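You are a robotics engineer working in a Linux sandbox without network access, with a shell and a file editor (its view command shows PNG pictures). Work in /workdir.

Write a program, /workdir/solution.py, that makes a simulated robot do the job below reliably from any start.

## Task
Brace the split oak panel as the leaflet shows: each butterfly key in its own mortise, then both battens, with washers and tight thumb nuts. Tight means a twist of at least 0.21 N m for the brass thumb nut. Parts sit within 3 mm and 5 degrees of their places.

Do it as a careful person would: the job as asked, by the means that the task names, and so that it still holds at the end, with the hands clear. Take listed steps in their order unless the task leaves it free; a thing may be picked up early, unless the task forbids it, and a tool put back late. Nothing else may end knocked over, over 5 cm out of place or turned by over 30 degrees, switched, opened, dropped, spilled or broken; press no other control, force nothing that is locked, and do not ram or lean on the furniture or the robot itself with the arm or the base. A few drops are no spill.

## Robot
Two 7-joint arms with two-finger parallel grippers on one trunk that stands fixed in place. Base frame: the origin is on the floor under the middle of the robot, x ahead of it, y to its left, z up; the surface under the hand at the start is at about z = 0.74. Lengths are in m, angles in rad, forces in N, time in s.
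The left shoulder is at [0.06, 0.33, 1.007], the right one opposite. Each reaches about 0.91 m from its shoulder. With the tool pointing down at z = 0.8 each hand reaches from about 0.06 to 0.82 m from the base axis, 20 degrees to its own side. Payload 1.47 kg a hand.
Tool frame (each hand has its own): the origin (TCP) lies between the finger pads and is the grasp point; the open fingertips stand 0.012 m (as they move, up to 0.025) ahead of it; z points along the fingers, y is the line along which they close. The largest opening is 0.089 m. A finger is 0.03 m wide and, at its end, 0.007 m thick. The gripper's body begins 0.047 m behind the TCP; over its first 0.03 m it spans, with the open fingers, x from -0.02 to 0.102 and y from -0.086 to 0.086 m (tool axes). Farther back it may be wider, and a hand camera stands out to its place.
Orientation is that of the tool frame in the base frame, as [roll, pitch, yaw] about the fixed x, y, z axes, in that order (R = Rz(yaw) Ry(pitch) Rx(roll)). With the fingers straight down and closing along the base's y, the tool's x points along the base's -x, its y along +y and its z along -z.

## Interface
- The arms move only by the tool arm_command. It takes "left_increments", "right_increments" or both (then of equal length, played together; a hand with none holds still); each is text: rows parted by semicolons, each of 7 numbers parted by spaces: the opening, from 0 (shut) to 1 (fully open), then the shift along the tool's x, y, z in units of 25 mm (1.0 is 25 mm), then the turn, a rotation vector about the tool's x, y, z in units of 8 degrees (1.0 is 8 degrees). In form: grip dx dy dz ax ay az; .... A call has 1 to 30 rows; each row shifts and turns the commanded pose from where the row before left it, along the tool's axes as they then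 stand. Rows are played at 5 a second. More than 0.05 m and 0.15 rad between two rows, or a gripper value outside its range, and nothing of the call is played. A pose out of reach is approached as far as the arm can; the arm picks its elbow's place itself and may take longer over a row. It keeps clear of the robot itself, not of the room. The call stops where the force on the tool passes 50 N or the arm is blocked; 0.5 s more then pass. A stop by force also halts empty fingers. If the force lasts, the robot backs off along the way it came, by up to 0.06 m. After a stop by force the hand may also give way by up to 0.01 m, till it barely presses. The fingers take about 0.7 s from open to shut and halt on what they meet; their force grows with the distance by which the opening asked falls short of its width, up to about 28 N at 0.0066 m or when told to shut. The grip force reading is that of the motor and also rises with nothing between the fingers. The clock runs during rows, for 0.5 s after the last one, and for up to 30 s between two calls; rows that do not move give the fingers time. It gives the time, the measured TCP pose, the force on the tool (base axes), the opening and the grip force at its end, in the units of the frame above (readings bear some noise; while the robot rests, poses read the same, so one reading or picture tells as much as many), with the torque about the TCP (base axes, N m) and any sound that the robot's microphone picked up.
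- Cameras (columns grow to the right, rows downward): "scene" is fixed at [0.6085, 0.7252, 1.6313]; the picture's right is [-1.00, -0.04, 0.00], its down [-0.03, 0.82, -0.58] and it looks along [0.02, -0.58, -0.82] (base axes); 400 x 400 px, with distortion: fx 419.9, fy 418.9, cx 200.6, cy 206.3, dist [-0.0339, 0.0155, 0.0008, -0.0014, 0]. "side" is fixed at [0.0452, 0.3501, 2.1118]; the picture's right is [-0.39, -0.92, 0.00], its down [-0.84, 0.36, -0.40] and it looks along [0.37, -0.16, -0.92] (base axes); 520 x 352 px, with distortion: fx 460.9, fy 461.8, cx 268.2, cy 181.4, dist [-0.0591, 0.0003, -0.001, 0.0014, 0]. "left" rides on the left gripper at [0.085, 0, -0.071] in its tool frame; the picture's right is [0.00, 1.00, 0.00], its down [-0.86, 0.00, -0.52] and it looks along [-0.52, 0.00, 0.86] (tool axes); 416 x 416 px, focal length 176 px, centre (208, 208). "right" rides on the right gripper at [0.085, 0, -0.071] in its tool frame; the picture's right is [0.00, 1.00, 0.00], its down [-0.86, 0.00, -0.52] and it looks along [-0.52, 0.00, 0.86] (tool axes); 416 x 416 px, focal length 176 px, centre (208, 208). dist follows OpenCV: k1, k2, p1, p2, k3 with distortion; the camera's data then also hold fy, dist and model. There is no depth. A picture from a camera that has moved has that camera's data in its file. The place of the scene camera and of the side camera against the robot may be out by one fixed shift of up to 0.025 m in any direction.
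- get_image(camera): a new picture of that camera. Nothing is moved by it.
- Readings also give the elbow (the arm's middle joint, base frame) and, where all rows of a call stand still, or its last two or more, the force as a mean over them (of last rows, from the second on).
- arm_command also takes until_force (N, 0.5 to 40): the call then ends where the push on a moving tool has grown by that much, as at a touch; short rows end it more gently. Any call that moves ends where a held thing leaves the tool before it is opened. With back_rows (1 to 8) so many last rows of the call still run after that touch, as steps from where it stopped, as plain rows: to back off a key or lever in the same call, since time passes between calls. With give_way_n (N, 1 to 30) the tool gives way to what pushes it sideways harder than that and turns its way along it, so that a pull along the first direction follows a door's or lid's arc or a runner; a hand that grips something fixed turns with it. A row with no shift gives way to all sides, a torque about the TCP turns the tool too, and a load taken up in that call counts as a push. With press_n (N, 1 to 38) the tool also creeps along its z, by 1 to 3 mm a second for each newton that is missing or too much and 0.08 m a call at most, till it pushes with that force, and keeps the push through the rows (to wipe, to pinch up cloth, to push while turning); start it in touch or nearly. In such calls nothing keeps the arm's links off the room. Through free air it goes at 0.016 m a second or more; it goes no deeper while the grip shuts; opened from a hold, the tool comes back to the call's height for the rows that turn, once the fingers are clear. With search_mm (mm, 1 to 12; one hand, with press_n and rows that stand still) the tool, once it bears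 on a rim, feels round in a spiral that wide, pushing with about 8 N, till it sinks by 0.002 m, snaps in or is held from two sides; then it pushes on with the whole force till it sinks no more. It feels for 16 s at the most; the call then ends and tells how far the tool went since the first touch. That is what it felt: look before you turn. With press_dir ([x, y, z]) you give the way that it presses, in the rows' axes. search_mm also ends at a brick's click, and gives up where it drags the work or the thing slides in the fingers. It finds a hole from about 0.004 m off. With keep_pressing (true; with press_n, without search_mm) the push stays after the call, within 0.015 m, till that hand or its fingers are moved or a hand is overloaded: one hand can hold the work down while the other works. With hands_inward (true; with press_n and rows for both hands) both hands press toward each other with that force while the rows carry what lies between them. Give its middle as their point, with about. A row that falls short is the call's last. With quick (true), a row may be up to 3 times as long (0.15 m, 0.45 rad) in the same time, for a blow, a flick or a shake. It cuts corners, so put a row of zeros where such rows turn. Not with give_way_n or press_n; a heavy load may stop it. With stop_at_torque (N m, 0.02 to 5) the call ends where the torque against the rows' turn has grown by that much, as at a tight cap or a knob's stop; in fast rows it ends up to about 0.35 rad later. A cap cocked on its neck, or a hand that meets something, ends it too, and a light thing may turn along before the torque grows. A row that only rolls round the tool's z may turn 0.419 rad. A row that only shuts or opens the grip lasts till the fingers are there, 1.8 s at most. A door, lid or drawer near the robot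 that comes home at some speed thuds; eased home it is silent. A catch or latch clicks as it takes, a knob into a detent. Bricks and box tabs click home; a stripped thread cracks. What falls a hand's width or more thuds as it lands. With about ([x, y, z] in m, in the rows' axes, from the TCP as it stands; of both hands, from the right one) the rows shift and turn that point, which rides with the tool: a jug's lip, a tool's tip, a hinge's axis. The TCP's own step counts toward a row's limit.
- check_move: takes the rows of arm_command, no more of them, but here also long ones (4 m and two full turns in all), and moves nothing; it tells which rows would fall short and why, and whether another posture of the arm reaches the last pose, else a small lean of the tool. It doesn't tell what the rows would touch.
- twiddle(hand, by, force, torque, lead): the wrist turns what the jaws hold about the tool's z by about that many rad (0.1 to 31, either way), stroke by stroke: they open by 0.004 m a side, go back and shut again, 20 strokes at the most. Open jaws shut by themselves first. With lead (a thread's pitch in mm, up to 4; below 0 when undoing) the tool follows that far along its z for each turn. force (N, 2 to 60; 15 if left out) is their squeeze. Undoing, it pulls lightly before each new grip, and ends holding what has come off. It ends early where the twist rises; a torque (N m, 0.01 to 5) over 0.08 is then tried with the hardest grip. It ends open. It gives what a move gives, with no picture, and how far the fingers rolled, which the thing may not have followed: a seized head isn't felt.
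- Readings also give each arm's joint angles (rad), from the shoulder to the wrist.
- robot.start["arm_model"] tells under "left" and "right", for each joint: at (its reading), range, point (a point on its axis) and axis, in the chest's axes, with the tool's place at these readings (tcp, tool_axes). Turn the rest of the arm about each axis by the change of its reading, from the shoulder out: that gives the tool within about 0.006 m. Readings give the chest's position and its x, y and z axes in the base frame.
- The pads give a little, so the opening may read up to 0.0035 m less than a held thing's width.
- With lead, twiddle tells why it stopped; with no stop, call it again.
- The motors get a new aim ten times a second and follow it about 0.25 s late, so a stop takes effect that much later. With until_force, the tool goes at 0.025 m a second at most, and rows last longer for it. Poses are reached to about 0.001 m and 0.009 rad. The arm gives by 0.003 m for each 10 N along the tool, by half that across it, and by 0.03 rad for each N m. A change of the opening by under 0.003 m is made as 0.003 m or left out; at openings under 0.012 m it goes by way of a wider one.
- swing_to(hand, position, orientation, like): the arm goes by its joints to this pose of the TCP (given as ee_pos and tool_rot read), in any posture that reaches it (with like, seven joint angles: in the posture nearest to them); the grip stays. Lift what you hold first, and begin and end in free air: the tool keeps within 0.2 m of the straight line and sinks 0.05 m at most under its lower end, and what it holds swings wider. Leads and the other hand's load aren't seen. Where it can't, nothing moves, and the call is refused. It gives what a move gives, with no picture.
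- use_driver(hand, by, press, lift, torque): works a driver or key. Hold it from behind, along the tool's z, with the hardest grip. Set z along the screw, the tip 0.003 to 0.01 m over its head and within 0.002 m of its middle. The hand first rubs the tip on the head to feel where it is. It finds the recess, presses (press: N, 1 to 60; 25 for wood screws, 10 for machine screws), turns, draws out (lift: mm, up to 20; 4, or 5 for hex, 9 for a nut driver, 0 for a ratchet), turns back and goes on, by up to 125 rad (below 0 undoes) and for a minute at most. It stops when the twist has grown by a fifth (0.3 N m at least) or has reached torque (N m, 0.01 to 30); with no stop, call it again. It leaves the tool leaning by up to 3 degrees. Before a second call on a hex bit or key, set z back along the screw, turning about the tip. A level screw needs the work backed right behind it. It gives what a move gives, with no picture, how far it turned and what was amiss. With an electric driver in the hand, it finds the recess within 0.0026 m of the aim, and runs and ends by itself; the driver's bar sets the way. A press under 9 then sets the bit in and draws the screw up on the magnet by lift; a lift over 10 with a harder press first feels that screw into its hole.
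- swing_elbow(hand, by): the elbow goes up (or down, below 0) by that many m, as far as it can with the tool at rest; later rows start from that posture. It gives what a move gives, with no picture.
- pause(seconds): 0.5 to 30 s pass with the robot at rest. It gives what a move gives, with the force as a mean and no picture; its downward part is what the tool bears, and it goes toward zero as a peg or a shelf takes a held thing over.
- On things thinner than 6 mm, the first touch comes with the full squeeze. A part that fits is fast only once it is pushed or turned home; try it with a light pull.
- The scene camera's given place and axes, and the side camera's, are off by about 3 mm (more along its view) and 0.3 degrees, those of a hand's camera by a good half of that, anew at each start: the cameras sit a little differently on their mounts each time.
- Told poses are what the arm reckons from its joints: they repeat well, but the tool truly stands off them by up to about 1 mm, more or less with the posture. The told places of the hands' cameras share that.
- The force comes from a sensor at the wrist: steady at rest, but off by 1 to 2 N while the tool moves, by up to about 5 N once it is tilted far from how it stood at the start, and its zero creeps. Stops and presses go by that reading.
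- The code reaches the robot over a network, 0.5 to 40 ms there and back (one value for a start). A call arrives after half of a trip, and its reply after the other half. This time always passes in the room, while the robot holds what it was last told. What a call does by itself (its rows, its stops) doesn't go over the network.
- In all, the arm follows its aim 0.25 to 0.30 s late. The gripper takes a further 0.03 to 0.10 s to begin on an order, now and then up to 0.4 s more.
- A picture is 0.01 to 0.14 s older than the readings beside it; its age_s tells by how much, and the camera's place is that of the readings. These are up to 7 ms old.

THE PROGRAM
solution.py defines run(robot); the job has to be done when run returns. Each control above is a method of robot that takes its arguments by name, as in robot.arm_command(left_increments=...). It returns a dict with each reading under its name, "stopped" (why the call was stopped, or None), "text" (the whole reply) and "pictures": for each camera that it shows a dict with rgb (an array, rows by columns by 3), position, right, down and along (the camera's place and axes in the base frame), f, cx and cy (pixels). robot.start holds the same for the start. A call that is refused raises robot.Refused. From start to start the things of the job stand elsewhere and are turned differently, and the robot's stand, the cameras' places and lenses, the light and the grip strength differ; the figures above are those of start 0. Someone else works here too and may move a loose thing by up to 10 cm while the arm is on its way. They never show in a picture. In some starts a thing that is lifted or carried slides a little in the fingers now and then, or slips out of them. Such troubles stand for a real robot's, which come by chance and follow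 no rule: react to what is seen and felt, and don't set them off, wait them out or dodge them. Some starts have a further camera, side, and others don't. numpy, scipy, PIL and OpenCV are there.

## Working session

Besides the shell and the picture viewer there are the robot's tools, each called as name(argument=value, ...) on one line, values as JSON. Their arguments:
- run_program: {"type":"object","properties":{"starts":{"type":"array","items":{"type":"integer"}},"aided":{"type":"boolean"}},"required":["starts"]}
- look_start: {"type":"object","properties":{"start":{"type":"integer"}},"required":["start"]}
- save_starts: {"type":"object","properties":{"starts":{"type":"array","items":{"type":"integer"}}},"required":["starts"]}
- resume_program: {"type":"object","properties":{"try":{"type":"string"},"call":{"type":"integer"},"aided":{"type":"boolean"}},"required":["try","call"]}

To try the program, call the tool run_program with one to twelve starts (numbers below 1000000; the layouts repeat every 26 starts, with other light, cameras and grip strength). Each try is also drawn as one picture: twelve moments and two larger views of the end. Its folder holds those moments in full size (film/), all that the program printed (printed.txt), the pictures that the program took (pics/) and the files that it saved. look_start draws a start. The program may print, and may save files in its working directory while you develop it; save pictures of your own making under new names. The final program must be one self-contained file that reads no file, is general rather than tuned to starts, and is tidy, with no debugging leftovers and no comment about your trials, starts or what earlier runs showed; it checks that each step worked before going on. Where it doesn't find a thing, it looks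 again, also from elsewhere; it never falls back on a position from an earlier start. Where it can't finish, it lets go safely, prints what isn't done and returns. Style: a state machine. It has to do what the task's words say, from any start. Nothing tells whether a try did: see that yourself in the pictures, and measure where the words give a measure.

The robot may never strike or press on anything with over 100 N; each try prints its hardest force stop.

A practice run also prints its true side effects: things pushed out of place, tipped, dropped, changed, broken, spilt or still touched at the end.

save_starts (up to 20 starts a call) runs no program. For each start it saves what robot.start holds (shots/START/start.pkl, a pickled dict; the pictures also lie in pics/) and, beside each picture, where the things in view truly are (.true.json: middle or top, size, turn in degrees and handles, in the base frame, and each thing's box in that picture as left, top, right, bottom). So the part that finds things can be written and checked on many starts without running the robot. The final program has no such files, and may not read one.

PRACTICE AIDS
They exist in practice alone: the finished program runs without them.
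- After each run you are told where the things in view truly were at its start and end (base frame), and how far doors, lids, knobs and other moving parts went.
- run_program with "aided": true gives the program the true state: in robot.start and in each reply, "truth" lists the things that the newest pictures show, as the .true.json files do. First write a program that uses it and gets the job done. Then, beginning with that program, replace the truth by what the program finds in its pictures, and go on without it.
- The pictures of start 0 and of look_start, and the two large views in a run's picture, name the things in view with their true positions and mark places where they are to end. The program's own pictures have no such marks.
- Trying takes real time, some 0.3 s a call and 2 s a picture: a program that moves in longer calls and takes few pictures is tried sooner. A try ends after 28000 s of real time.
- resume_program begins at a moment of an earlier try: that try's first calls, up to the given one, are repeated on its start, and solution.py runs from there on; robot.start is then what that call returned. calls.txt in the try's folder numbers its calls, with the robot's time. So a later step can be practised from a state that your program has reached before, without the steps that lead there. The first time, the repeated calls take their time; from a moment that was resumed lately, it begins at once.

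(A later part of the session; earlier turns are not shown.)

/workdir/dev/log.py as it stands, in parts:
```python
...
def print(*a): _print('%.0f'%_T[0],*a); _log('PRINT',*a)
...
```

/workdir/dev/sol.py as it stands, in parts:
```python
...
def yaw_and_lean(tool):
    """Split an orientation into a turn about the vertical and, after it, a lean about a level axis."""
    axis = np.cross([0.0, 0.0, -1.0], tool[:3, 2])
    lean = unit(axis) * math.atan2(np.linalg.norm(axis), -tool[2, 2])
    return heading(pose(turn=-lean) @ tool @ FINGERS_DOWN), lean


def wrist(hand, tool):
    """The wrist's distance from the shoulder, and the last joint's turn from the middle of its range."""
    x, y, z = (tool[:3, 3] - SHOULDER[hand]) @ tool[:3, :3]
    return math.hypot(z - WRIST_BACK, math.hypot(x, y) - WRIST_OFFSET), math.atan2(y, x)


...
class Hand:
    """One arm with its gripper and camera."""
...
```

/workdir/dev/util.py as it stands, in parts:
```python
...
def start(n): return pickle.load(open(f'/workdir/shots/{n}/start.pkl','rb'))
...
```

```bash
cd /workdir && for s in 6 8 12 13; do echo "=== $s"; grep -E "twiddle" runs/015_start$s/log.txt | cut -c1-330 | head -9; tail -1 runs/015_start$s/log.txt | cut -c1-100; done
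```

```text
=== 6
 537.7 #355     r twiddle {'by': 3.0, 'force': 25, 'torque': 0.27, 'lead': 1.0} pos [494.9 140.2 825.4] w 41.5 F [ 0.1  0.2 -0.3] Tz 0.010 yaw -2.566 j7 -0.27 STOP the twist at the wrist rose to the torque asked for ['fingers rolled: 0.175']
 554.5 #360     r twiddle {'by': 0.5, 'force': 25, 'torque': 0.27, 'lead': 1.0} pos [495.2 140.3 825.7] w 42.5 F [ 0.2  0.1 -0.2] Tz 0.010 yaw -2.608 j7 -0.31 STOP the twist at the wrist rose to the torque asked for ['fingers rolled: 0.262']
 691.4 #436     l twiddle {'by': 3.0, 'force': 25, 'torque': 0.27, 'lead': 1.0} pos [632.2 309.4 824. ] w 42.5 F [-0.1 -0.2 -0.2] Tz 0.000 yaw 2.985 j7 -0.13 STOP the twist at the wrist rose to the torque asked for ['fingers rolled: 0.646']
 706.7 #441     l twiddle {'by': 0.5, 'force': 25, 'torque': 0.27, 'lead': 1.0} pos [631.6 309.7 824.3] w 41.3 F [-0.3 -0.3 -0.1] Tz 0.010 yaw 2.985 j7 -0.12 STOP the twist at the wrist rose to the torque asked for ['fingers rolled: 0.017']
 860.2 #536     l twiddle {'by': 3.0, 'force': 25, 'torque': 0.27, 'lead': 1.0} pos [631.4 139.3 823.7] w 42.0 F [ 0.  -0.5 -0.5] Tz 0.010 yaw 2.339 j7 -0.39 STOP the twist at the wrist rose to the torque asked for ['fingers rolled: 0.175']
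 874.9 #540     l twiddle {'by': 0.5, 'force': 25, 'torque': 0.27, 'lead': 1.0} pos [631.3 139.3 824. ] w 41.5 F [ 0.1 -0.4 -0.3] Tz 0.010 yaw 2.723 j7 -0.04 STOP the twist at the wrist rose to the torque asked for ['fingers rolled: 0.017']
1007.9 #616     l twiddle {'by': 3.0, 'force': 25, 'torque': 0.27, 'lead': 1.0} pos [496.4 309.5 823.8] w 41.3 F [ 0.3 -0.5 -0.4] Tz 0.000 yaw 3.011 j7 -0.08 STOP the twist at the wrist rose to the torque asked for ['fingers rolled: 0.017']
1022.6 #620     l twiddle {'by': 0.5, 'force': 25, 'torque': 0.27, 'lead': 1.0} pos [496.2 309.5 823.9] w 41.3 F [-0.1 -0.5 -0.4] Tz 0.000 yaw 2.938 j7 -0.15 STOP the twist at the wrist rose to the torque asked for ['fingers rolled: 0.017']
1026.8 #625 FINISH left 
=== 8
 604.7 #396     l twiddle {'by': 3.0, 'force': 25, 'torque': 0.27, 'lead': 1.0} pos [495.4 209.4 826.4] w 42.3 F [0.2 0.9 0. ] Tz 0.000 yaw 2.449 j7 -0.39 STOP the twist at the wrist rose to the torque asked for ['fingers rolled: 0.349']
 620.6 #400     l twiddle {'by': 0.5, 'force': 25, 'torque': 0.27, 'lead': 1.0} pos [495.3 209.6 826.1] w 41.6 F [0.2 0.7 0.1] Tz 0.000 yaw 2.365 j7 -0.47 STOP the twist at the wrist rose to the torque asked for ['fingers rolled: 0.279']
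 770.5 #473     r twiddle {'by': 3.0, 'force': 25, 'torque': 0.27, 'lead': 1.0} pos [495.7  39.9 825.3] w 42.3 F [0.5 0.3 0.2] Tz 0.010 yaw -2.919 j7 -0.51 STOP the twist at the wrist rose to the torque asked for ['fingers rolled: 1.484']
 779.4 #477     r twiddle {'by': 0.5, 'force': 25, 'torque': 0.27, 'lead': 1.0} pos [495.8  39.9 825.2] w 41.6 F [0.2 0.3 0.2] Tz 0.010 yaw -2.910 j7 -0.50  ['fingers rolled: 0.506']
 909.2 #553     r twiddle {'by': 3.0, 'force': 25, 'torque': 0.27, 'lead': 1.0} pos [631.9  40.1 825.3] w 42.3 F [0.2 0.1 0.2] Tz -0.010 yaw -2.795 j7 -0.26 STOP the twist at the wrist rose to the torque asked for ['fingers rolled: 0.908']
 924.2 #557     r twiddle {'by': 0.5, 'force': 25, 'torque': 0.27, 'lead': 1.0} pos [631.6  39.9 824.8] w 42.8 F [ 0.5 -0.1  0.2] Tz 0.000 yaw -2.828 j7 -0.29 STOP the twist at the wrist rose to the torque asked for ['fingers rolled: 0.175']
1087.2 #649     l twiddle {'by': 3.0, 'force': 25, 'torque': 0.27, 'lead': 1.0} pos [632.2 210.3 826.5] w 42.3 F [0.4 0.6 0.2] Tz -0.010 yaw 2.458 j7 -0.41 STOP the twist at the wrist rose to the torque asked for ['fingers rolled: 0.367']
1102.9 #653     l twiddle {'by': 0.5, 'force': 25, 'torque': 0.27, 'lead': 1.0} pos [631.9 210.6 826. ] w 42.3 F [ 0.6  0.3 -0.1] Tz -0.010 yaw 2.446 j7 -0.42 STOP the twist at the wrist rose to the torque asked for ['fingers rolled: 0.279']
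1107.7 #658 FINISH left 
=== 12
 654.6 #423     l twiddle {'by': 3.0, 'force': 25, 'torque': 0.27, 'lead': 1.0} pos [495.7  89.  825.7] w 42.8 F [ 0.1 -0.3  0.2] Tz 0.000 yaw 2.247 j7 -0.31 STOP the twist at the wrist rose to the torque asked for ['fingers rolled: 0.175']
 671.2 #427     l twiddle {'by': 0.5, 'force': 25, 'torque': 0.27, 'lead': 1.0} pos [495.3  89.5 825.6] w 42.1 F [ 0.  -0.3  0.1] Tz 0.010 yaw 1.898 j7 -0.64  ['fingers rolled: 0.506']
 807.0 #501     l twiddle {'by': 3.0, 'force': 25, 'torque': 0.27, 'lead': 1.0} pos [631.5 259.7 825.3] w 41.6 F [ 0.2 -0.2  0.1] Tz 0.000 yaw 2.885 j7 -0.11 STOP the twist at the wrist rose to the torque asked for ['fingers rolled: 0.017']
 823.0 #505     l twiddle {'by': 0.5, 'force': 25, 'torque': 0.27, 'lead': 1.0} pos [631.2 260.  825.3] w 41.6 F [ 0.2 -0.3  0. ] Tz 0.000 yaw 2.378 j7 -0.57  ['fingers rolled: 0.506']
 976.1 #584     l twiddle {'by': 3.0, 'force': 25, 'torque': 0.27, 'lead': 1.0} pos [495.7 259.6 825.1] w 42.8 F [ 0.3 -0.1  0.1] Tz 0.000 yaw 2.065 j7 -0.89 STOP the twist at the wrist rose to the torque asked for ['fingers rolled: 2.793']
 992.3 #588     l twiddle {'by': 0.5, 'force': 25, 'torque': 0.27, 'lead': 1.0} pos [495.2 260.2 825. ] w 42.8 F [ 0.4 -0.2  0. ] Tz 0.000 yaw 2.582 j7 -0.39 STOP the twist at the wrist rose to the torque asked for ['fingers rolled: 0.279']
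1160.0 #684     l twiddle {'by': 3.0, 'force': 25, 'torque': 0.27, 'lead': 1.0} pos [631.4  89.7 824.6] w 42.3 F [ 0.  -0.2  0.1] Tz 0.000 yaw 2.302 j7 -0.35 STOP the twist at the wrist rose to the torque asked for ['fingers rolled: 0.297']
1169.1 #689     l twiddle {'by': 0.5, 'force': 25, 'torque': 0.27, 'lead': 1.0} pos [631.2  90.5 825.1] w 42.1 F [ 0.3 -0.2 -0.1] Tz -0.010 yaw 2.156 j7 -0.49  ['fingers rolled: 0.506']
1173.9 #694 FINISH left 
=== 13
 584.8 #383     l twiddle {'by': 3.0, 'force': 25, 'torque': 0.27, 'lead': 1.0} pos [631.3 309.  825.9] w 41.5 F [ 0.4 -0.1  0.3] Tz -0.010 yaw 1.580 j7 -0.90  ['fingers rolled: 3.002']
 611.0 #387     l twiddle {'by': 3.0, 'force': 25, 'torque': 0.27, 'lead': 1.0} pos [631.7 310.1 826. ] w 41.5 F [-0.2 -0.4  0.3] Tz -0.010 yaw 1.404 j7 -1.07 STOP the twist at the wrist rose to the torque asked for ['fingers rolled: 1.03']
 627.7 #391     l twiddle {'by': 0.5, 'force': 25, 'torque': 0.27, 'lead': 1.0} pos [632.2 308.5 825.9] w 41.5 F [-0.2 -1.   0.6] Tz -0.020 yaw 1.965 j7 -0.53  ['fingers rolled: 0.506']
 763.9 #469     r twiddle {'by': 3.0, 'force': 25, 'torque': 0.27, 'lead': 1.0} pos [495.9 139.8 825.1] w 42.0 F [ 0.6 -0.3 -0.1] Tz 0.030 yaw -2.210 j7 0.00 STOP the twist at the wrist rose to the torque asked for ['fingers rolled: 0.017']
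 779.4 #472     r twiddle {'by': 0.5, 'force': 25, 'torque': 0.27, 'lead': 1.0} pos [496.  139.9 825. ] w 42.5 F [ 0.8 -0.3 -0.3] Tz 0.020 yaw -2.587 j7 -0.34 STOP the twist at the wrist rose to the torque asked for ['fingers rolled: 0.262']
 923.9 #555     l twiddle {'by': 3.0, 'force': 25, 'torque': 0.27, 'lead': 1.0} pos [631.1 139.7 826. ] w 42.5 F [ 0.6 -0.8 -0.2] Tz -0.010 yaw 2.037 j7 -0.20 STOP the twist at the wrist rose to the torque asked for ['fingers rolled: 0.017']
 939.1 #559     l twiddle {'by': 0.5, 'force': 25, 'torque': 0.27, 'lead': 1.0} pos [631.  139.8 826.2] w 42.5 F [ 0.4 -0.5  0.3] Tz 0.000 yaw 1.918 j7 -0.32 STOP the twist at the wrist rose to the torque asked for ['fingers rolled: 0.175']
1105.4 #650     l twiddle {'by': 3.0, 'force': 25, 'torque': 0.27, 'lead': 1.0} pos [495.2 309.7 826.8] w 41.5 F [ 0.8 -0.6  0. ] Tz -0.010 yaw 2.201 j7 -0.27 STOP the twist at the wrist rose to the torque asked for ['fingers rolled: 0.192']
1122.0 #655     l twiddle {'by': 0.5, 'force': 25, 'torque': 0.27, 'lead': 1.0} pos [495.2 309.3 826.9] w 42.5 F [ 0.8 -0.9  0.1] Tz -0.010 yaw 2.145 j7 -0.32 STOP the twist at the wrist rose to the torque asked for ['fingers rolled: 0.279']
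1127.1 #660 FINISH left 
```

```bash
cd /workdir && cat dev/x_nut.py; cat runs/014_start2/log.txt | cut -c1-220 | tail -60
```

```text
def run(robot):
    J,_=restored(robot); h=J.hand; h.held=None
    seat=(J.panel@J.place.seat)[:3,3]
    def nut(tag):
        r=h.call('get_image',camera=h.name)
        t=min([t for t in r['truth'] if 'thumb' in t['name']],key=lambda t:np.linalg.norm(np.array(t['centre'][:2])-seat[:2]))
        _log('   NUT',tag,t['centre'],t['yaw'],t.get('tilt'),{k:v for k,v in t.items() if k not in('name','centre','yaw','tilt','size','foot_top_z','box')})
    roll=lambda a: np.array([0,0,0,0,0,a])
    nut('start')
    J.round_nut(J.place.slide,2.3)
    for k in range(12):
        h.open_to(0.0)
        y0=h.turn
        st=h.play([roll(0.41)]*11,press_n=4,stop_at_torque=0.1)
        nut('stroke %d %s'%(k,st))
        if st: break
        h.open_to(NUT.width+0.008)
        h.play([roll(-0.41)]*11)
        t=h.tool; h.settle(tool_pose((*seat[:2],t[2,3]),yaw_and_lean(t)[0]),within=0.0006,tries=1)
    for rep in range(3):
        J.round_nut(0.0,0.5+rep*0.13); nut('open')
        h.open_to(0.0); nut('shut')
        for k in range(7):
            h.play([roll(0.04)],stop_at_torque=2.0); nut('step')
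    J.round_nut(0.0,0.0); nut('open')
    h.call("twiddle", hand=h.name, by=2.0, force=20, torque=0.27, lead=THREAD_PITCH_MM); nut('twiddled')
    for tq in (0.22,0.26,0.30):
        J.round_nut(0.0,0.0); h.open_to(0.0); h.play([roll(0.02)]*25,stop_at_torque=tq); nut('stop %.2f'%tq)
    J.let_go()
 869.3 #604    NUT step [0.496, 0.21, 0.804] 21.0 0 {}
 870.3 #605     l arm_com {} pos [495.2 210.5 824.4] w 38.0 F [-0.1 -0.2  0.3] Tz -0.020 yaw 3.100 j7 0.24  
 874.7 #610   settled [ 0.1  0.4 -0.6] [6.6 3.  3.6] goal [494.8 210.9 823.9]
 874.7 #611    NUT open [0.496, 0.21, 0.804] 21.0 0 {}
 875.7 #612     l arm_com {} pos [495.1 210.8 823.5] w 28.1 F [ 0.6 -1.3  0.5] Tz -0.080 yaw -2.783 j7 0.65  
 875.7 #613    NUT shut [0.495, 0.21, 0.804] 21.0 0 {}
 876.5 #614     l arm_com {'stop_at_torque': 2.0} pos [495.2 210.9 823.4] w 28.1 F [ 0.7 -0.9  0.2] Tz 0.120 yaw -2.814 j7 0.62  
 876.5 #615    NUT step [0.495, 0.21, 0.804] 21.0 0 {}
 877.2 #616     l arm_com {'stop_at_torque': 2.0} pos [495.  210.8 823.3] w 27.6 F [ 1.  -2.   0.3] Tz 0.100 yaw -2.858 j7 0.56  
 877.2 #617    NUT step [0.495, 0.21, 0.804] 21.0 0 {}
 878.0 #618     l arm_com {'stop_at_torque': 2.0} pos [495.  210.8 823.2] w 27.6 F [ 0.5 -0.6 -0.1] Tz 0.090 yaw -2.894 j7 0.53  
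 878.0 #619    NUT step [0.495, 0.21, 0.804] 21.0 0 {}
 878.8 #620     l arm_com {'stop_at_torque': 2.0} pos [494.9 210.8 823.1] w 27.6 F [ 0.1 -0.1  0.3] Tz 0.060 yaw -2.936 j7 0.49  
 878.8 #621    NUT step [0.495, 0.21, 0.804] 21.0 0 {}
 879.6 #622     l arm_com {'stop_at_torque': 2.0} pos [494.9 210.8 823. ] w 27.3 F [-0.1 -0.4  0.4] Tz 0.010 yaw -2.973 j7 0.45  
 879.6 #623    NUT step [0.495, 0.21, 0.804] 21.0 0 {}
 881.2 #624     l arm_com {'stop_at_torque': 2.0} pos [494.8 210.8 823.1] w 27.3 F [-0.6 -0.4  0.5] Tz 0.150 yaw -3.016 j7 0.41  
 881.2 #625    NUT step [0.495, 0.21, 0.804] 21.0 0 {}
 881.9 #626     l arm_com {'stop_at_torque': 2.0} pos [494.7 210.8 823.1] w 26.8 F [ 0.6 -0.9 -2.6] Tz 0.200 yaw -3.049 j7 0.37  
 881.9 #627    NUT step [0.495, 0.21, 0.804] 20.0 0 {}
 883.7 #628     l arm_com {} pos [494.5 211.2 823.5] w 38.5 F [-0.1  0.   0.3] Tz -0.020 yaw -3.060 j7 0.36  
 885.0 #629   settled [-0.  -0.1 -0.1] [ 3.6  2.  -3.4] goal [494.8 210.9 823.9]
 885.0 #630    NUT open [0.495, 0.21, 0.804] 20.0 0 {}
 886.0 #631     l arm_com {} pos [494.8 210.7 823.8] w 27.6 F [ 0.  -0.5  0.3] Tz -0.010 yaw -2.646 j7 0.78  
 886.0 #632    NUT shut [0.495, 0.21, 0.804] 20.0 0 {}
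 886.8 #633     l arm_com {'stop_at_torque': 2.0} pos [494.9 210.7 823.7] w 27.6 F [ 0.3 -0.5  0.2] Tz 0.220 yaw -2.676 j7 0.74  
 886.8 #634    NUT step [0.495, 0.21, 0.804] 19.0 0 {}
 887.6 #635     l arm_com {'stop_at_torque': 2.0} pos [495.  210.8 823.6] w 27.6 F [ 0.5 -0.2  0.2] Tz 0.180 yaw -2.718 j7 0.70  
 887.6 #636    NUT step [0.495, 0.21, 0.804] 18.0 0 {}
 888.4 #637     l arm_com {'stop_at_torque': 2.0} pos [495.  210.8 823.4] w 28.1 F [ 0.2 -0.4  0.3] Tz 0.160 yaw -2.762 j7 0.66  
 888.4 #638    NUT step [0.495, 0.21, 0.804] 18.0 0 {}
 889.1 #639     l arm_com {'stop_at_torque': 2.0} pos [495.  210.8 823.3] w 28.1 F [-0.1 -0.4  0.1] Tz 0.140 yaw -2.804 j7 0.62  
 889.1 #640    NUT step [0.495, 0.21, 0.804] 18.0 0 {}
 889.9 #641     l arm_com {'stop_at_torque': 2.0} pos [495.1 210.8 823.2] w 28.1 F [ 0.2 -0.3  0.2] Tz 0.120 yaw -2.844 j7 0.58  
 889.9 #642    NUT step [0.495, 0.21, 0.804] 18.0 0 {}
 891.5 #643     l arm_com {'stop_at_torque': 2.0} pos [494.8 210.7 823.2] w 27.6 F [ 1.  -0.8 -2. ] Tz 0.050 yaw -2.887 j7 0.54  
 891.5 #644    NUT step [0.495, 0.21, 0.804] 18.0 0 {}
 892.2 #645     l arm_com {'stop_at_torque': 2.0} pos [494.6 210.7 823.2] w 27.6 F [ 0.7 -0.7 -2.9] Tz 0.110 yaw -2.924 j7 0.50  
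 892.2 #646    NUT step [0.495, 0.21, 0.804] 18.0 0 {}
 894.0 #647     l arm_com {} pos [494.8 210.6 823.8] w 38.0 F [ 0.  -0.2  0.4] Tz -0.010 yaw -2.926 j7 0.50  
 895.5 #648   settled [-0.   0.2  0. ] [-0.4  2.  -0.4] goal [494.8 210.9 823.9]
 895.5 #649    NUT open [0.495, 0.21, 0.804] 18.0 0 {}
 907.5 #650     l twiddle {'by': 2.0, 'force': 20, 'torque': 0.27, 'lead': 1.0} pos [494.5 210.7 823.6] w 42.4 F [0.  0.  0.3] Tz -0.010 yaw 2.613 j7 -0.23 STOP the twist at the wrist rose to the torque asked for ['finge
 907.5 #651    NUT twiddled [0.495, 0.21, 0.804] 13.0 0 {}
 908.4 #652     l arm_com {} pos [494.5 210.7 823.6] w 37.7 F [-0.3  0.   0.3] Tz -0.010 yaw 2.613 j7 -0.23  
 909.6 #653   settled [-0.1 -0.  -0.3] [ 1.6 -4.   3.6] goal [494.8 210.9 823.9]
 910.5 #654     l arm_com {} pos [494.7 210.8 823.7] w 28.1 F [-0.5 -0.9  0.6] Tz 0.050 yaw 2.871 j7 0.02  
 915.4 #655     l arm_com {'stop_at_torque': 0.22} pos [494.8 210.7 823.4] w 26.8 F [-0.9 -0.1  0.4] Tz -0.230 yaw 2.597 j7 -0.26 STOP stopped in row 15 (left hand): the torque grew by the amount asked; th 
 915.4 #656    NUT stop 0.22 [0.496, 0.21, 0.804] 13.0 0 {}
 916.4 #657     l arm_com {} pos [495.  210.7 823.6] w 38.5 F [ 0.  -0.1  0.4] Tz -0.010 yaw 2.597 j7 -0.26  
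 920.8 #662   settled [ 0.5 -0.3  0.1] [-0.4 -3.  -3.4] goal [494.8 210.9 823.9]
 921.7 #663     l arm_com {} pos [495.3 210.8 824.1] w 28.1 F [0.2 0.8 0.6] Tz -0.010 yaw 2.878 j7 0.02  
 926.4 #664     l arm_com {'stop_at_torque': 0.26} pos [494.6 211.2 823.4] w 27.3 F [-0.1  0.5  0.2] Tz 0.010 yaw 2.582 j7 -0.27 STOP stopped in row 16 (left hand): the torque grew by the amount asked; th 
 926.4 #665    NUT stop 0.26 [0.496, 0.21, 0.804] 13.0 0 {}
 927.3 #666     l arm_com {} pos [494.6 211.1 823.5] w 38.5 F [-0.2 -0.4 -0.1] Tz -0.010 yaw 2.582 j7 -0.27  
 929.2 #668   settled [-0.  -0.2  0.4] [-1.6 -4.  -2.4] goal [494.8 210.9 823.9]
 930.2 #669     l arm_com {} pos [494.7 210.8 824.2] w 28.1 F [ 0.2 -0.2  0.2] Tz -0.010 yaw 2.877 j7 0.02  
 934.9 #670     l arm_com {'stop_at_torque': 0.3} pos [494.7 210.8 823.9] w 27.3 F [ 0.  -0.1  0.4] Tz -0.150 yaw 2.564 j7 -0.29 STOP stopped in row 17 (left hand): the torque grew by the amount asked; th 
 934.9 #671    NUT stop 0.30 [0.495, 0.21, 0.804] 13.0 0 {}
 935.9 #672     l arm_com {} pos [494.7 210.8 823.9] w 37.7 F [ 0.1 -0.1  0.1] Tz -0.010 yaw 2.572 j7 -0.28  
```

```bash
cd /workdir && sed -n 204,208p runs/015_start4/log.txt | cut -c1-400; echo; sed -n 286,304p runs/015_start5/log.txt | cut -c1-400; echo; sed -n 118,128p runs/015_start7/log.txt | cut -c1-400; sed -n 215,219p runs/015_start4/calls.txt | cut -c1-600
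```

```text
 338.1 #216 FIT right washer on the near stud of the second batten
 343.0 #218 PRINT fit: the right hand did not get where it was sent (out of reach)
 343.0 #218 RECOVER right 
 343.0 #219   look 60 _seen_recover
 343.0 #219   TRUTH held at [508.3  93.3 837.5] [('wast', 508, 93, 841, -23.0, 1), ('wast', 440, 306, 744, -25.0, 0)]

 479.9 #314   look 84 checkD
 479.9 #314   fit check [ 0.4 -0.5  0.1  8.9 23.4  0.3] match 0.73 seen 0.30
 479.9 #314 CHOOSE left 
 479.9 #314 PICK left 
 488.6 #317   look 85 pickD
 488.6 #317   sight washer ('0.97', array([-1., -0.]))
 493.8 #319 PRINT pick: the right hand did not get where it was sent (out of reach)
 493.8 #319 RECOVER right 
 494.8 #320     r arm_com {} pos [698.9   5.1 827.5] w 51.9 F [ 0.9  0.  -0.2] Tz 0.000 yaw -0.643 j7 1.52  
 496.3 #322 PRINT recover: the right hand did not get where it was sent (out of reach)
 496.3 #322 RECOVER right 
 497.3 #323     r arm_com {} pos [699.2   2.6 852.3] w 62.0 F [ 0.7 -0.1 -0.1] Tz -0.010 yaw -0.643 j7 1.53  
 498.9 #325 PRINT recover: the right hand did not get where it was sent (out of reach)
 498.9 #325 RECOVER right 
 499.9 #326     r arm_com {} pos [699.1   1.8 869.9] w 72.2 F [ 1.1 -0.3 -0.1] Tz 0.010 yaw -0.645 j7 1.54  
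 501.5 #328 PRINT recover: the right hand did not get where it was sent (out of reach)
 501.5 #328 RECOVER right 
 502.4 #329     r arm_com {} pos [699.8  -0.8 884.9] w 81.9 F [ 0.8 -0.1 -0.2] Tz 0.000 yaw -0.653 j7 1.54  
 504.0 #331 PRINT recover: the right hand did not get where it was sent (out of reach)

 216.6 #130     l arm_com {} pos [563.2 162.4 797.9] w 51.8 F [ 0.4 -0.1 -0.8] Tz -0.010 yaw 1.582 j7 -1.40  
 218.3 #132 CHECK left small key
 218.3 #133   look 39 check
 221.7 #135   look 40 checkD
 221.7 #135   fit check [   0.8   -1.9   -0.4 -101.3   -8.2    2.4] match 0.77 seen 0.29
 221.7 #135 CHOOSE left 
 221.7 #135 PICK left 
 230.9 #138   look 41 pickD
 230.9 #138   sight batten ('0.92', array([0., 0.]))
 233.8 #140 PRINT pick: the right hand did not get where it was sent (out of reach)
 233.8 #140 RECOVER right 
215 336.9 s arm_command
216 338.1 s arm_command
217 342.3 s arm_command
218 343.0 s arm_command
219 343.1 s get_image
```

```bash
cd /workdir && cat > dev/t_stuck.py <<'E'
import sys,pickle,glob; sys.path.insert(0,'dev')
import numpy as np, sol as S
from util import *
np.set_printoptions(precision=3,suppress=True,linewidth=200)
m=start(0)['arm_model']
for h in ('left','right'):
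    print(h)
    for k,v in m[h].items():
        if isinstance(v,list) and isinstance(v[0],dict):
            for j in v: print('  ',j)
        else: print(' ',k,v)
for f in ['4/s_0218','4/s_0236','4/s_0254','5/s_0232','5/s_0319','5/s_0331','7/s_0140','7/s_0166']:
    for g in glob.glob('runs/015_start'+f+'*'):
        r=pickle.load(open(g,'rb'))['readings']
        H=S.Hand(None,'right',r)
        print(f,r['right_ee_pos'],np.array(S.yaw_and_lean(H.tool)[0]),S.yaw_and_lean(H.tool)[1],r['right_joint angles'],r['right_elbow'],np.array(S.wrist('right',H.tool)),'L',r['left_ee_pos'])
E
python3 dev/t_stuck.py
```

```text
left
  at [0.66288, -0.35151, -0.26232, 2.09248, -0.09076, 1.39068, -2.70893]
  range [[-3.05433, 3.05433], [-2.02458, 2.05949], [-3.05433, 3.05433], [-0.05236, 3.15905], [-3.05433, 3.05433], [-1.65806, 3.10669], [-3.05433, 3.05433]]
  point [[0.06, 0.33, 0.0], [0.06, 0.33, 0.0], [-0.0195, 0.3921, 0.2751], [0.0264, 0.3735, 0.2925], [0.3479, 0.233, 0.3069], [0.3479, 0.233, 0.3069], [0.4168, 0.2011, 0.2099]]
  axis [[0.0, 0.0, -1.0], [0.6154, 0.7882, 0.0], [0.2714, -0.2119, -0.9389], [0.4024, 0.9111, -0.0893], [-0.8932, 0.4121, 0.1797], [0.4189, 0.908, -0.0001], [0.0005, -0.0001, 1.0]]
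  slides [False, False, False, False, False, False, False]
  tcp [0.4168, 0.2011, 0.0601]
  tool_axes [[-1.0, -0.0005, 0.0005], [-0.0005, 1.0, 0.0001], [-0.0005, 0.0001, -1.0]]
right
  at [1.08682, -0.3824, -0.40404, 2.09178, -0.15027, 1.40621, -2.40786]
  range [[-3.05433, 3.05433], [-2.02458, 2.05949], [-3.05433, 3.05433], [-0.05236, 3.15905], [-3.05433, 3.05433], [-1.65806, 3.10669], [-3.05433, 3.05433]]
  point [[0.06, -0.33, 0.0], [0.06, -0.33, 0.0], [0.0091, -0.4268, 0.2718], [0.0482, -0.3968, 0.2898], [0.3162, -0.1706, 0.3092], [0.3162, -0.1706, 0.3092], [0.3727, -0.1198, 0.2122]]
  axis [[0.0, 0.0, 1.0], [-0.8851, 0.4653, 0.0], [-0.1737, -0.3303, 0.9278], [-0.6441, 0.7507, 0.1467], [0.7326, 0.6606, -0.1641], [-0.6698, 0.7425, -0.0009], [0.0005, -0.0008, -1.0]]
  slides [False, False, False, False, False, False, False]
  tcp [0.3727, -0.1199, 0.0624]
  tool_axes [[-1.0, -0.0002, -0.0005], [-0.0002, 1.0, -0.0008], [0.0005, -0.0008, -1.0]]
4/s_0218 [0.5081, 0.0929, 0.8637] -2.3125870609197623 [0.005 0.003 0.   ] [3.061, -1.33, -1.56, 1.435, -1.33, 1.607, 0.532] [0.348, -0.301, 1.0779] [0.55  0.074] L [0.3592, 0.5395, 1.0477]
4/s_0236 [0.487, 0.1018, 0.8607] -2.3575926535897933 [-0.001 -0.001 -0.   ] [3.065, -1.292, -1.595, 1.487, -1.292, 1.571, 0.623] [0.3449, -0.2989, 1.0862] [ 0.541 -0.007] L [0.3592, 0.5394, 1.0477]
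4/s_0254 [0.4697, 0.107, 0.8488] -2.3565902646071115 [ 0.003 -0.001  0.   ] [3.06, -1.319, -1.587, 1.543, -1.319, 1.559, 0.672] [0.347, -0.3009, 1.079] [ 0.53  -0.032] L [0.3591, 0.5394, 1.0477]
5/s_0232 [0.5154, 0.09, 0.8631] -1.3365926535897932 [ 0.    -0.002  0.   ] [3.063, -1.34, -1.553, 1.415, -1.347, 1.621, -0.459] [0.3481, -0.3001, 1.0749] [0.553 1.06 ] L [0.3601, 0.5396, 1.0474]
5/s_0319 [0.6987, 0.0051, 0.8284] -0.643298011808908 [ 0.017 -0.192  0.   ] [3.06, -1.478, -1.552, 1.056, -1.649, 1.511, -1.522] [0.3551, -0.3018, 1.0353] [0.605 1.989] L [0.3611, 0.5401, 1.0465]
7/s_0140 [0.3064, 0.2173, 0.8247] -1.992546454597599 [ 0.472 -0.215  0.   ] [3.061, -1.532, -1.567, 2.054, -1.936, 1.215, 0.901] [0.356, -0.3009, 1.0181] [ 0.412 -0.001] L [0.36, 0.5413, 1.0457]
7/s_0166 [0.308, 0.2169, 0.8231] -1.9926426974401468 [ 0.473 -0.209  0.   ] [3.056, -1.511, -1.583, 2.051, -1.918, 1.185, 0.899] [0.3561, -0.3031, 1.0239] [0.412 0.008] L [0.3591, 0.5411, 1.0451]
```

```bash
cd /workdir && cat > dev/t_joints.py <<'E'
import sys,pickle,glob; sys.path.insert(0,'dev')
import numpy as np
np.set_printoptions(precision=2,suppress=True,linewidth=200)
for run in sys.argv[1:]:
    print(run)
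    for g in sorted(glob.glob(f'runs/{run}/s_*.pkl')):
        D=pickle.load(open(g,'rb')); r=D['readings']
        print(g[-17:-4],D['hand'][0],*[f"{h[0]} {np.array(r[h+'_ee_pos'])} {np.array(r[h+'_joint angles'])} {r[h+'_elbow'][2]:.2f}" for h in('left','right')])
E
python3 dev/t_joints.py 015_start4 | head -12;  python3 dev/t_joints.py 015_start12 015_start7| head -40
```

```text
015_start4
s_0038_choose r l [0.36 0.54 1.05] [ 0.12 -0.48 -0.59  2.19 -0.27  1.37 -0.36] 1.29 r [ 0.31 -0.24  0.92] [ 2.72  1.06 -2.43  2.85  0.72  1.17 -0.59] 1.18
s_0065_choose l l [0.53 0.17 0.83] [ 0.31  0.15  0.11  2.56  0.55 -0.12 -0.47] 1.29 r [ 0.36 -0.54  1.05] [ 1.93  0.44 -2.65  2.18  0.21  1.36 -0.81] 1.29
s_0089_choose l l [0.53 0.07 0.83] [ 0.8   0.27 -0.18  2.37  0.75 -0.03 -0.62] 1.28 r [ 0.36 -0.54  1.05] [ 1.93  0.44 -2.65  2.18  0.21  1.36 -0.81] 1.29
s_0114_choose l l [0.53 0.01 0.84] [ 0.85  0.34 -0.17  2.27  0.65 -0.01 -0.53] 1.27 r [ 0.36 -0.54  1.05] [ 1.93  0.44 -2.65  2.18  0.21  1.36 -0.81] 1.29
s_0121_choose r l [0.36 0.54 1.05] [ 0.36 -0.56 -0.75  2.16 -0.38  1.42 -0.25] 1.28 r [ 0.75 -0.27  0.91] [ 2.57 -0.68 -2.35  1.67 -0.86  0.54  0.53] 1.21
s_0133_choose r l [0.36 0.54 1.05] [ 0.36 -0.56 -0.75  2.16 -0.38  1.42 -0.25] 1.28 r [ 0.35 -0.06  0.81] [ 1.39 -0.05 -0.8   2.74 -1.04  0.07  1.09] 1.30
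s_0163_choose l l [ 0.54 -0.09  0.84] [ 0.95  0.49 -0.19  2.02  0.46  0.12 -0.36] 1.24 r [ 0.36 -0.54  1.05] [ 0.82 -0.91 -0.94  2.13 -0.69  1.64  0.06] 1.21
s_0185_choose l l [0.53 0.12 0.83] [ 0.31  0.19  0.01  2.49 -0.51 -0.09  0.43] 1.29 r [ 0.36 -0.54  1.05] [ 0.81 -0.91 -0.94  2.13 -0.69  1.64  0.06] 1.21
s_0208_choose r l [0.36 0.54 1.05] [-0.81 -0.4   0.17  2.19  0.07  1.34 -0.67] 1.30 r [ 0.53 -0.08  0.84] [ 2.48 -0.53 -2.08  2.27 -1.51  0.32  1.14] 1.25
_0218_recover r l [0.36 0.54 1.05] [-0.81 -0.4   0.17  2.19  0.07  1.34 -0.67] 1.30 r [0.51 0.09 0.86] [ 3.06 -1.33 -1.56  1.44 -1.33  1.61  0.53] 1.08
s_0224_choose r l [0.36 0.54 1.05] [-0.81 -0.4   0.17  2.19  0.07  1.34 -0.67] 1.30 r [0.4  0.02 0.8 ] [ 2.72 -1.17 -1.67  2.07 -1.25  1.3   1.57] 1.12
015_start12
s_0038_choose r l [0.36 0.54 1.05] [ 0.47 -0.63 -0.82  2.16 -0.45  1.46 -0.19] 1.26 r [ 0.34 -0.1   0.9 ] [ 0.79 -0.5  -0.12  2.82 -0.13  0.47  0.09] 1.29
s_0063_choose r l [0.36 0.54 1.05] [ 0.47 -0.63 -0.82  2.16 -0.45  1.46 -0.19] 1.26 r [0.54 0.01 0.84] [ 0.73  0.37 -0.07  2.23  0.28  0.01 -0.24] 1.26
_0073_recover l l [0.49 0.4  0.86] [-0.05  0.06 -0.11  2.32  0.01  0.77 -0.43] 1.30 r [ 0.36 -0.54  1.05] [ 0.08 -0.48 -0.56  2.19 -0.25  1.37 -0.37] 1.29
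s_0095_choose r l [0.36 0.54 1.05] [ 0.01 -0.45 -0.5   2.19 -0.22  1.36 -0.4 ] 1.29 r [ 0.32 -0.07  0.9 ] [ 0.88 -0.47 -0.11  2.8  -0.1   0.46  0.07] 1.29
s_0122_choose l l [0.53 0.21 0.84] [ 0.28  0.12  0.07  2.61  0.46 -0.14 -0.37] 1.29 r [ 0.36 -0.54  1.05] [ 0.3  -0.55 -0.72  2.17 -0.35  1.41 -0.28] 1.28
s_0147_choose l l [0.53 0.16 0.84] [ 0.6   0.17 -0.1   2.49  0.87 -0.09 -0.73] 1.29 r [ 0.36 -0.54  1.05] [ 0.3  -0.55 -0.72  2.17 -0.35  1.41 -0.28] 1.28
s_0162_choose r l [0.36 0.54 1.05] [ 0.29 -0.54 -0.71  2.17 -0.34  1.4  -0.28] 1.28 r [0.38 0.09 0.81] [ 0.22  0.48  0.92  2.33  1.2  -0.35 -1.37] 1.25
s_0189_choose l l [0.53 0.31 0.84] [ 0.09  0.09  0.09  2.64  0.64 -0.14 -0.52] 1.29 r [ 0.36 -0.54  1.05] [-0.47 -0.38 -0.11  2.19 -0.04  1.33 -0.57] 1.30
s_0214_choose l l [0.53 0.26 0.84] [ 0.12  0.08  0.07  2.66  0.27 -0.14 -0.22] 1.29 r [ 0.36 -0.54  1.05] [-0.47 -0.38 -0.11  2.19 -0.04  1.33 -0.57] 1.30
s_0237_choose r l [0.36 0.54 1.05] [-0.33 -0.39 -0.23  2.19 -0.09  1.34 -0.52] 1.30 r [0.54 0.07 0.84] [ 0.58  0.44  0.09  2.1  -0.24  0.07  0.19] 1.25
s_0261_choose r l [0.36 0.54 1.05] [-0.33 -0.39 -0.23  2.19 -0.09  1.34 -0.52] 1.30 r [0.47 0.06 0.83] [ 0.62  0.33  0.09  2.3  -0.37 -0.02  0.3 ] 1.27
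s_0288_choose l l [0.46 0.26 0.84] [-0.13 -0.1   0.18  2.88 -0.42 -0.19  0.33] 1.30 r [ 0.36 -0.54  1.05] [-0.57 -0.38 -0.04  2.19 -0.01  1.33 -0.6 ] 1.30
s_0313_choose l l [0.6  0.26 0.83] [-0.43  0.3   0.41  2.31 -1.11  0.04  0.92] 1.27 r [ 0.36 -0.54  1.05] [-0.57 -0.38 -0.04  2.19 -0.01  1.33 -0.6 ] 1.30
s_0325_choose l l [0.57 0.46 0.8 ] [-1.04  0.63  0.67  2.56 -0.16 -0.72 -0.47] 1.22 r [ 0.36 -0.54  1.05] [-0.57 -0.38 -0.04  2.19 -0.01  1.33 -0.6 ] 1.30
s_0351_choose l l [0.6  0.1  0.84] [ 0.49  0.35 -0.06  2.25  0.27  0.   -0.23] 1.26 r [ 0.36 -0.54  1.05] [-0.57 -0.38 -0.04  2.19 -0.01  1.33 -0.6 ] 1.30
s_0368_thread l l [0.49 0.09 0.83] [ 0.39  0.28  0.12  2.12 -0.05  0.75 -0.77] 1.27 r [ 0.36 -0.54  1.05] [-0.57 -0.38 -0.04  2.19 -0.01  1.33 -0.6 ] 1.30
s_0432_choose l l [0.46 0.11 0.84] [ 0.36  0.06  0.15  2.7   0.04 -0.15 -0.04] 1.30 r [ 0.36 -0.54  1.05] [-0.57 -0.38 -0.04  2.19 -0.01  1.33 -0.6 ] 1.30
s_0448_thread l l [0.63 0.26 0.83] [ 0.02  0.52  0.11  1.76 -0.07  0.88  0.16] 1.24 r [ 0.36 -0.54  1.05] [-0.57 -0.38 -0.04  2.19 -0.01  1.33 -0.6 ] 1.30
s_0510_choose l l [0.59 0.26 0.83] [ 0.12  0.25 -0.01  2.42 -0.07 -0.07  0.06] 1.28 r [ 0.36 -0.54  1.05] [-0.56 -0.38 -0.04  2.19 -0.01  1.33 -0.6 ] 1.30
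s_0529_thread l l [0.5  0.26 0.83] [ 0.13  0.13  0.03  2.33 -0.    0.69  0.94] 1.29 r [ 0.36 -0.54  1.05] [-0.56 -0.38 -0.04  2.19 -0.01  1.33 -0.6 ] 1.30
s_0593_choose l l [0.46 0.27 0.84] [ 0.3  -0.1  -0.09  2.89  0.17 -0.2  -0.13] 1.30 r [ 0.36 -0.54  1.05] [-0.56 -0.38 -0.04  2.19 -0.01  1.33 -0.6 ] 1.30
s_0606_choose r l [0.36 0.54 1.05] [-0.23 -0.41 -0.31  2.19 -0.13  1.35 -0.49] 1.30 r [0.4  0.08 0.8 ] [ 0.57  0.41  0.32  2.05 -0.25  0.65  0.54] 1.26
s_0628_thread l l [0.63 0.09 0.83] [ 0.25  0.66  0.2   1.53 -0.15  0.97 -0.83] 1.21 r [ 0.36 -0.54  1.05] [-0.11 -0.42 -0.41  2.18 -0.17  1.35 -0.45] 1.29
s_0694_choose l l [0.6  0.1  0.83] [ 0.34  0.35  0.04  2.26 -0.16 -0.01  0.13] 1.26 r [ 0.36 -0.54  1.05] [-0.11 -0.42 -0.41  2.18 -0.17  1.35 -0.45] 1.29
015_start7
s_0038_choose r l [0.36 0.54 1.05] [ 0.14 -0.48 -0.6   2.18 -0.27  1.38 -0.36] 1.29 r [ 0.31 -0.24  0.92] [ 1.32 -1.24 -0.85  2.82 -0.9   1.36  0.75] 1.14
s_0062_choose r l [0.36 0.54 1.05] [ 0.14 -0.48 -0.6   2.18 -0.27  1.38 -0.36] 1.29 r [ 0.53 -0.13  0.83] [ 2.1  -0.95 -1.71  2.36 -1.74  0.73  1.13] 1.17
s_0084_choose l l [0.53 0.01 0.84] [ 0.8   0.33 -0.14  2.29  0.45 -0.01 -0.36] 1.27 r [ 0.36 -0.54  1.05] [ 0.97 -1.1  -0.94  2.11 -0.83  1.79  0.18] 1.17
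s_0110_choose l l [0.53 0.07 0.84] [ 0.59  0.25 -0.03  2.42  0.32 -0.07 -0.27] 1.28 r [ 0.36 -0.54  1.05] [ 0.97 -1.1  -0.94  2.11 -0.83  1.78  0.18] 1.17
s_0135_choose l l [0.53 0.17 0.84] [ 0.49  0.15 -0.02  2.52  0.8  -0.1  -0.67] 1.29 r [ 0.36 -0.54  1.05] [ 0.97 -1.1  -0.94  2.11 -0.83  1.78  0.18] 1.17
_0140_recover r l [0.36 0.54 1.05] [ 0.17 -0.49 -0.63  2.18 -0.28  1.38 -0.35] 1.28 r [0.31 0.22 0.82] [ 3.06 -1.53 -1.57  2.05 -1.94  1.22  0.9 ] 1.02
s_0161_choose l l [0.31 0.1  0.9 ] [ 0.9  -0.61 -0.18  2.89 -0.21  0.51  0.14] 1.28 r [ 0.36 -0.54  1.05] [ 1.36 -1.53 -0.78  2.05 -1.09  2.22  0.45] 1.06
_0166_recover r l [0.36 0.54 1.05] [ 0.4  -0.59 -0.78  2.17 -0.41  1.43 -0.23] 1.27 r [0.31 0.22 0.82] [ 3.06 -1.51 -1.58  2.05 -1.92  1.19  0.9 ] 1.02
s_0187_choose l l [0.33 0.02 0.9 ] [ 1.06 -0.33 -0.31  2.83 -0.46  0.09  0.34] 1.30 r [ 0.36 -0.54  1.05] [ 1.31 -1.47 -0.82  2.06 -1.06  2.16  0.42] 1.07
_0192_recover r l [0.36 0.54 1.05] [ 0.6  -0.72 -0.88  2.15 -0.54  1.51 -0.1 ] 1.25 r [0.31 0.22 0.82] [ 3.06 -1.55 -1.56  2.05 -1.94  1.22  0.89] 1.01
s_0213_choose l l [0.3  0.06 0.9 ] [ 2.88  1.05 -2.06  2.72  1.2   1.03 -0.84] 1.17 r [ 0.36 -0.54  1.05] [ 1.34 -1.5  -0.81  2.05 -1.07  2.19  0.43] 1.07
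_0218_recover r l [0.36 0.54 1.05] [ 1.93  0.44 -2.65  2.18  0.2   1.36 -0.8 ] 1.29 r [0.31 0.22 0.82] [ 3.06 -1.52 -1.58  2.05 -1.92  1.19  0.9 ] 1.02
s_0239_choose l l [0.29 0.11 0.92] [ 1.25 -0.67 -0.51  2.75 -0.41  0.88  0.32] 1.26 r [ 0.36 -0.54  1.05] [ 1.35 -1.51 -0.79  2.05 -1.08  2.21  0.45] 1.06
_0244_recover r l [0.36 0.54 1.05] [ 0.75 -0.84 -0.93  2.14 -0.65  1.59  0.01] 1.23 r [0.31 0.22 0.82] [ 3.06 -1.49 -1.59  2.05 -1.91  1.18  0.91] 1.03
```

```bash
cd /workdir && for r in runs/01[1-5]*; do grep -H -B2 -E "TRUTH" $r/log.txt 2>/dev/null | grep -E "TRUTH|PRINT" | sed 's/runs\///; s/\/log.txt//' | cut -c1-230; done | grep -v "out of reach" | grep -v 015_start4
```

```text
015_start10: 498.1 #335   TRUTH held at [531.1 454.7 822.8] []
015_start10: 551.1 #371   TRUTH held at [494.4  91.3 818.6] [('nutb', 495, 91, 827, -69.0, 180), ('nutb', 721, 56, 748, 91.0, 0)]
015_start10: 576.3 #390   TRUTH held at [494.1  90.5 819.7] [('nutb', 494, 91, 828, -55.0, 179), ('nutb', 721, 56, 748, 91.0, 0)]
015_start10: 601.0 #408   TRUTH held at [494.6  91.1 819.7] [('nutb', 495, 91, 828, -54.0, 180), ('nutb', 721, 56, 748, 91.0, 0)]
015_start10: 625.4 #426   TRUTH held at [494.2  91.1 819.2] [('nutb', 494, 92, 827, -54.0, 180), ('nutb', 721, 56, 748, 91.0, 0)]
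015_start11: 127.0 #71   TRUTH held at [563.7 253.8 805.4] [('keyl', 571, 260, 784, -66.0, 49), ('keym', 720, 281, 751, 5.0, 0)]
015_start12: 124.8 #74   TRUTH held at [493.3 402.8 823.2] [('keym', 483, 443, 751, 176.0, 0), ('keyl', 390, 411, 751, -4.0, 0)]
015_start14:  99.8 #50   TRUTH held at [568.  153.5 823.6] [('keys', 588, 119, 781, -106.0, 0), ('keym', 595, 357, 751, -88.0, 0)]
015_start3: 476.6 #322   TRUTH held at [550.6 381.  824. ] [('nutb', 549, 447, 748, -133.0, 180), ('nutb', 726, 318, 748, -11.0, 0)]
015_start3: 527.1 #357   TRUTH held at [632.1 259.  820. ] [('nutb', 632, 259, 828, -148.0, 180), ('nutb', 726, 318, 748, -11.0, 0)]
015_start3: 931.0 #588   TRUTH held at [ 747.5 -103.9  776.9] [('nutb', 819, -148, 748, 14.0, 180), ('nutb', 633, 90, 804, 98.0, 0)]
015_start3:1000.4 #637   TRUTH held at [497.   89.4 820.6] [('nutb', 497, 89, 804, -176.0, 180), ('nutb', 496, 90, 829, 29.0, 179)]
015_start3:1026.1 #656   TRUTH held at [496.1  90.  820.4] [('nutb', 496, 90, 829, 59.0, 180), ('nutb', 497, 89, 804, -176.0, 180)]
015_start5: 370.6 #233   TRUTH held at [515.6  89.5 836.3] [('wast', 516, 89, 840, -168.0, 0), ('wast', 707, 8, 744, 133.0, 0)]
015_start6: 726.9 #459   TRUTH held at [632.1 140.2 818.8] [('nutb', 632, 141, 827, -119.0, 1), ('nutb', 495, 140, 804, 75.0, 0)]
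```

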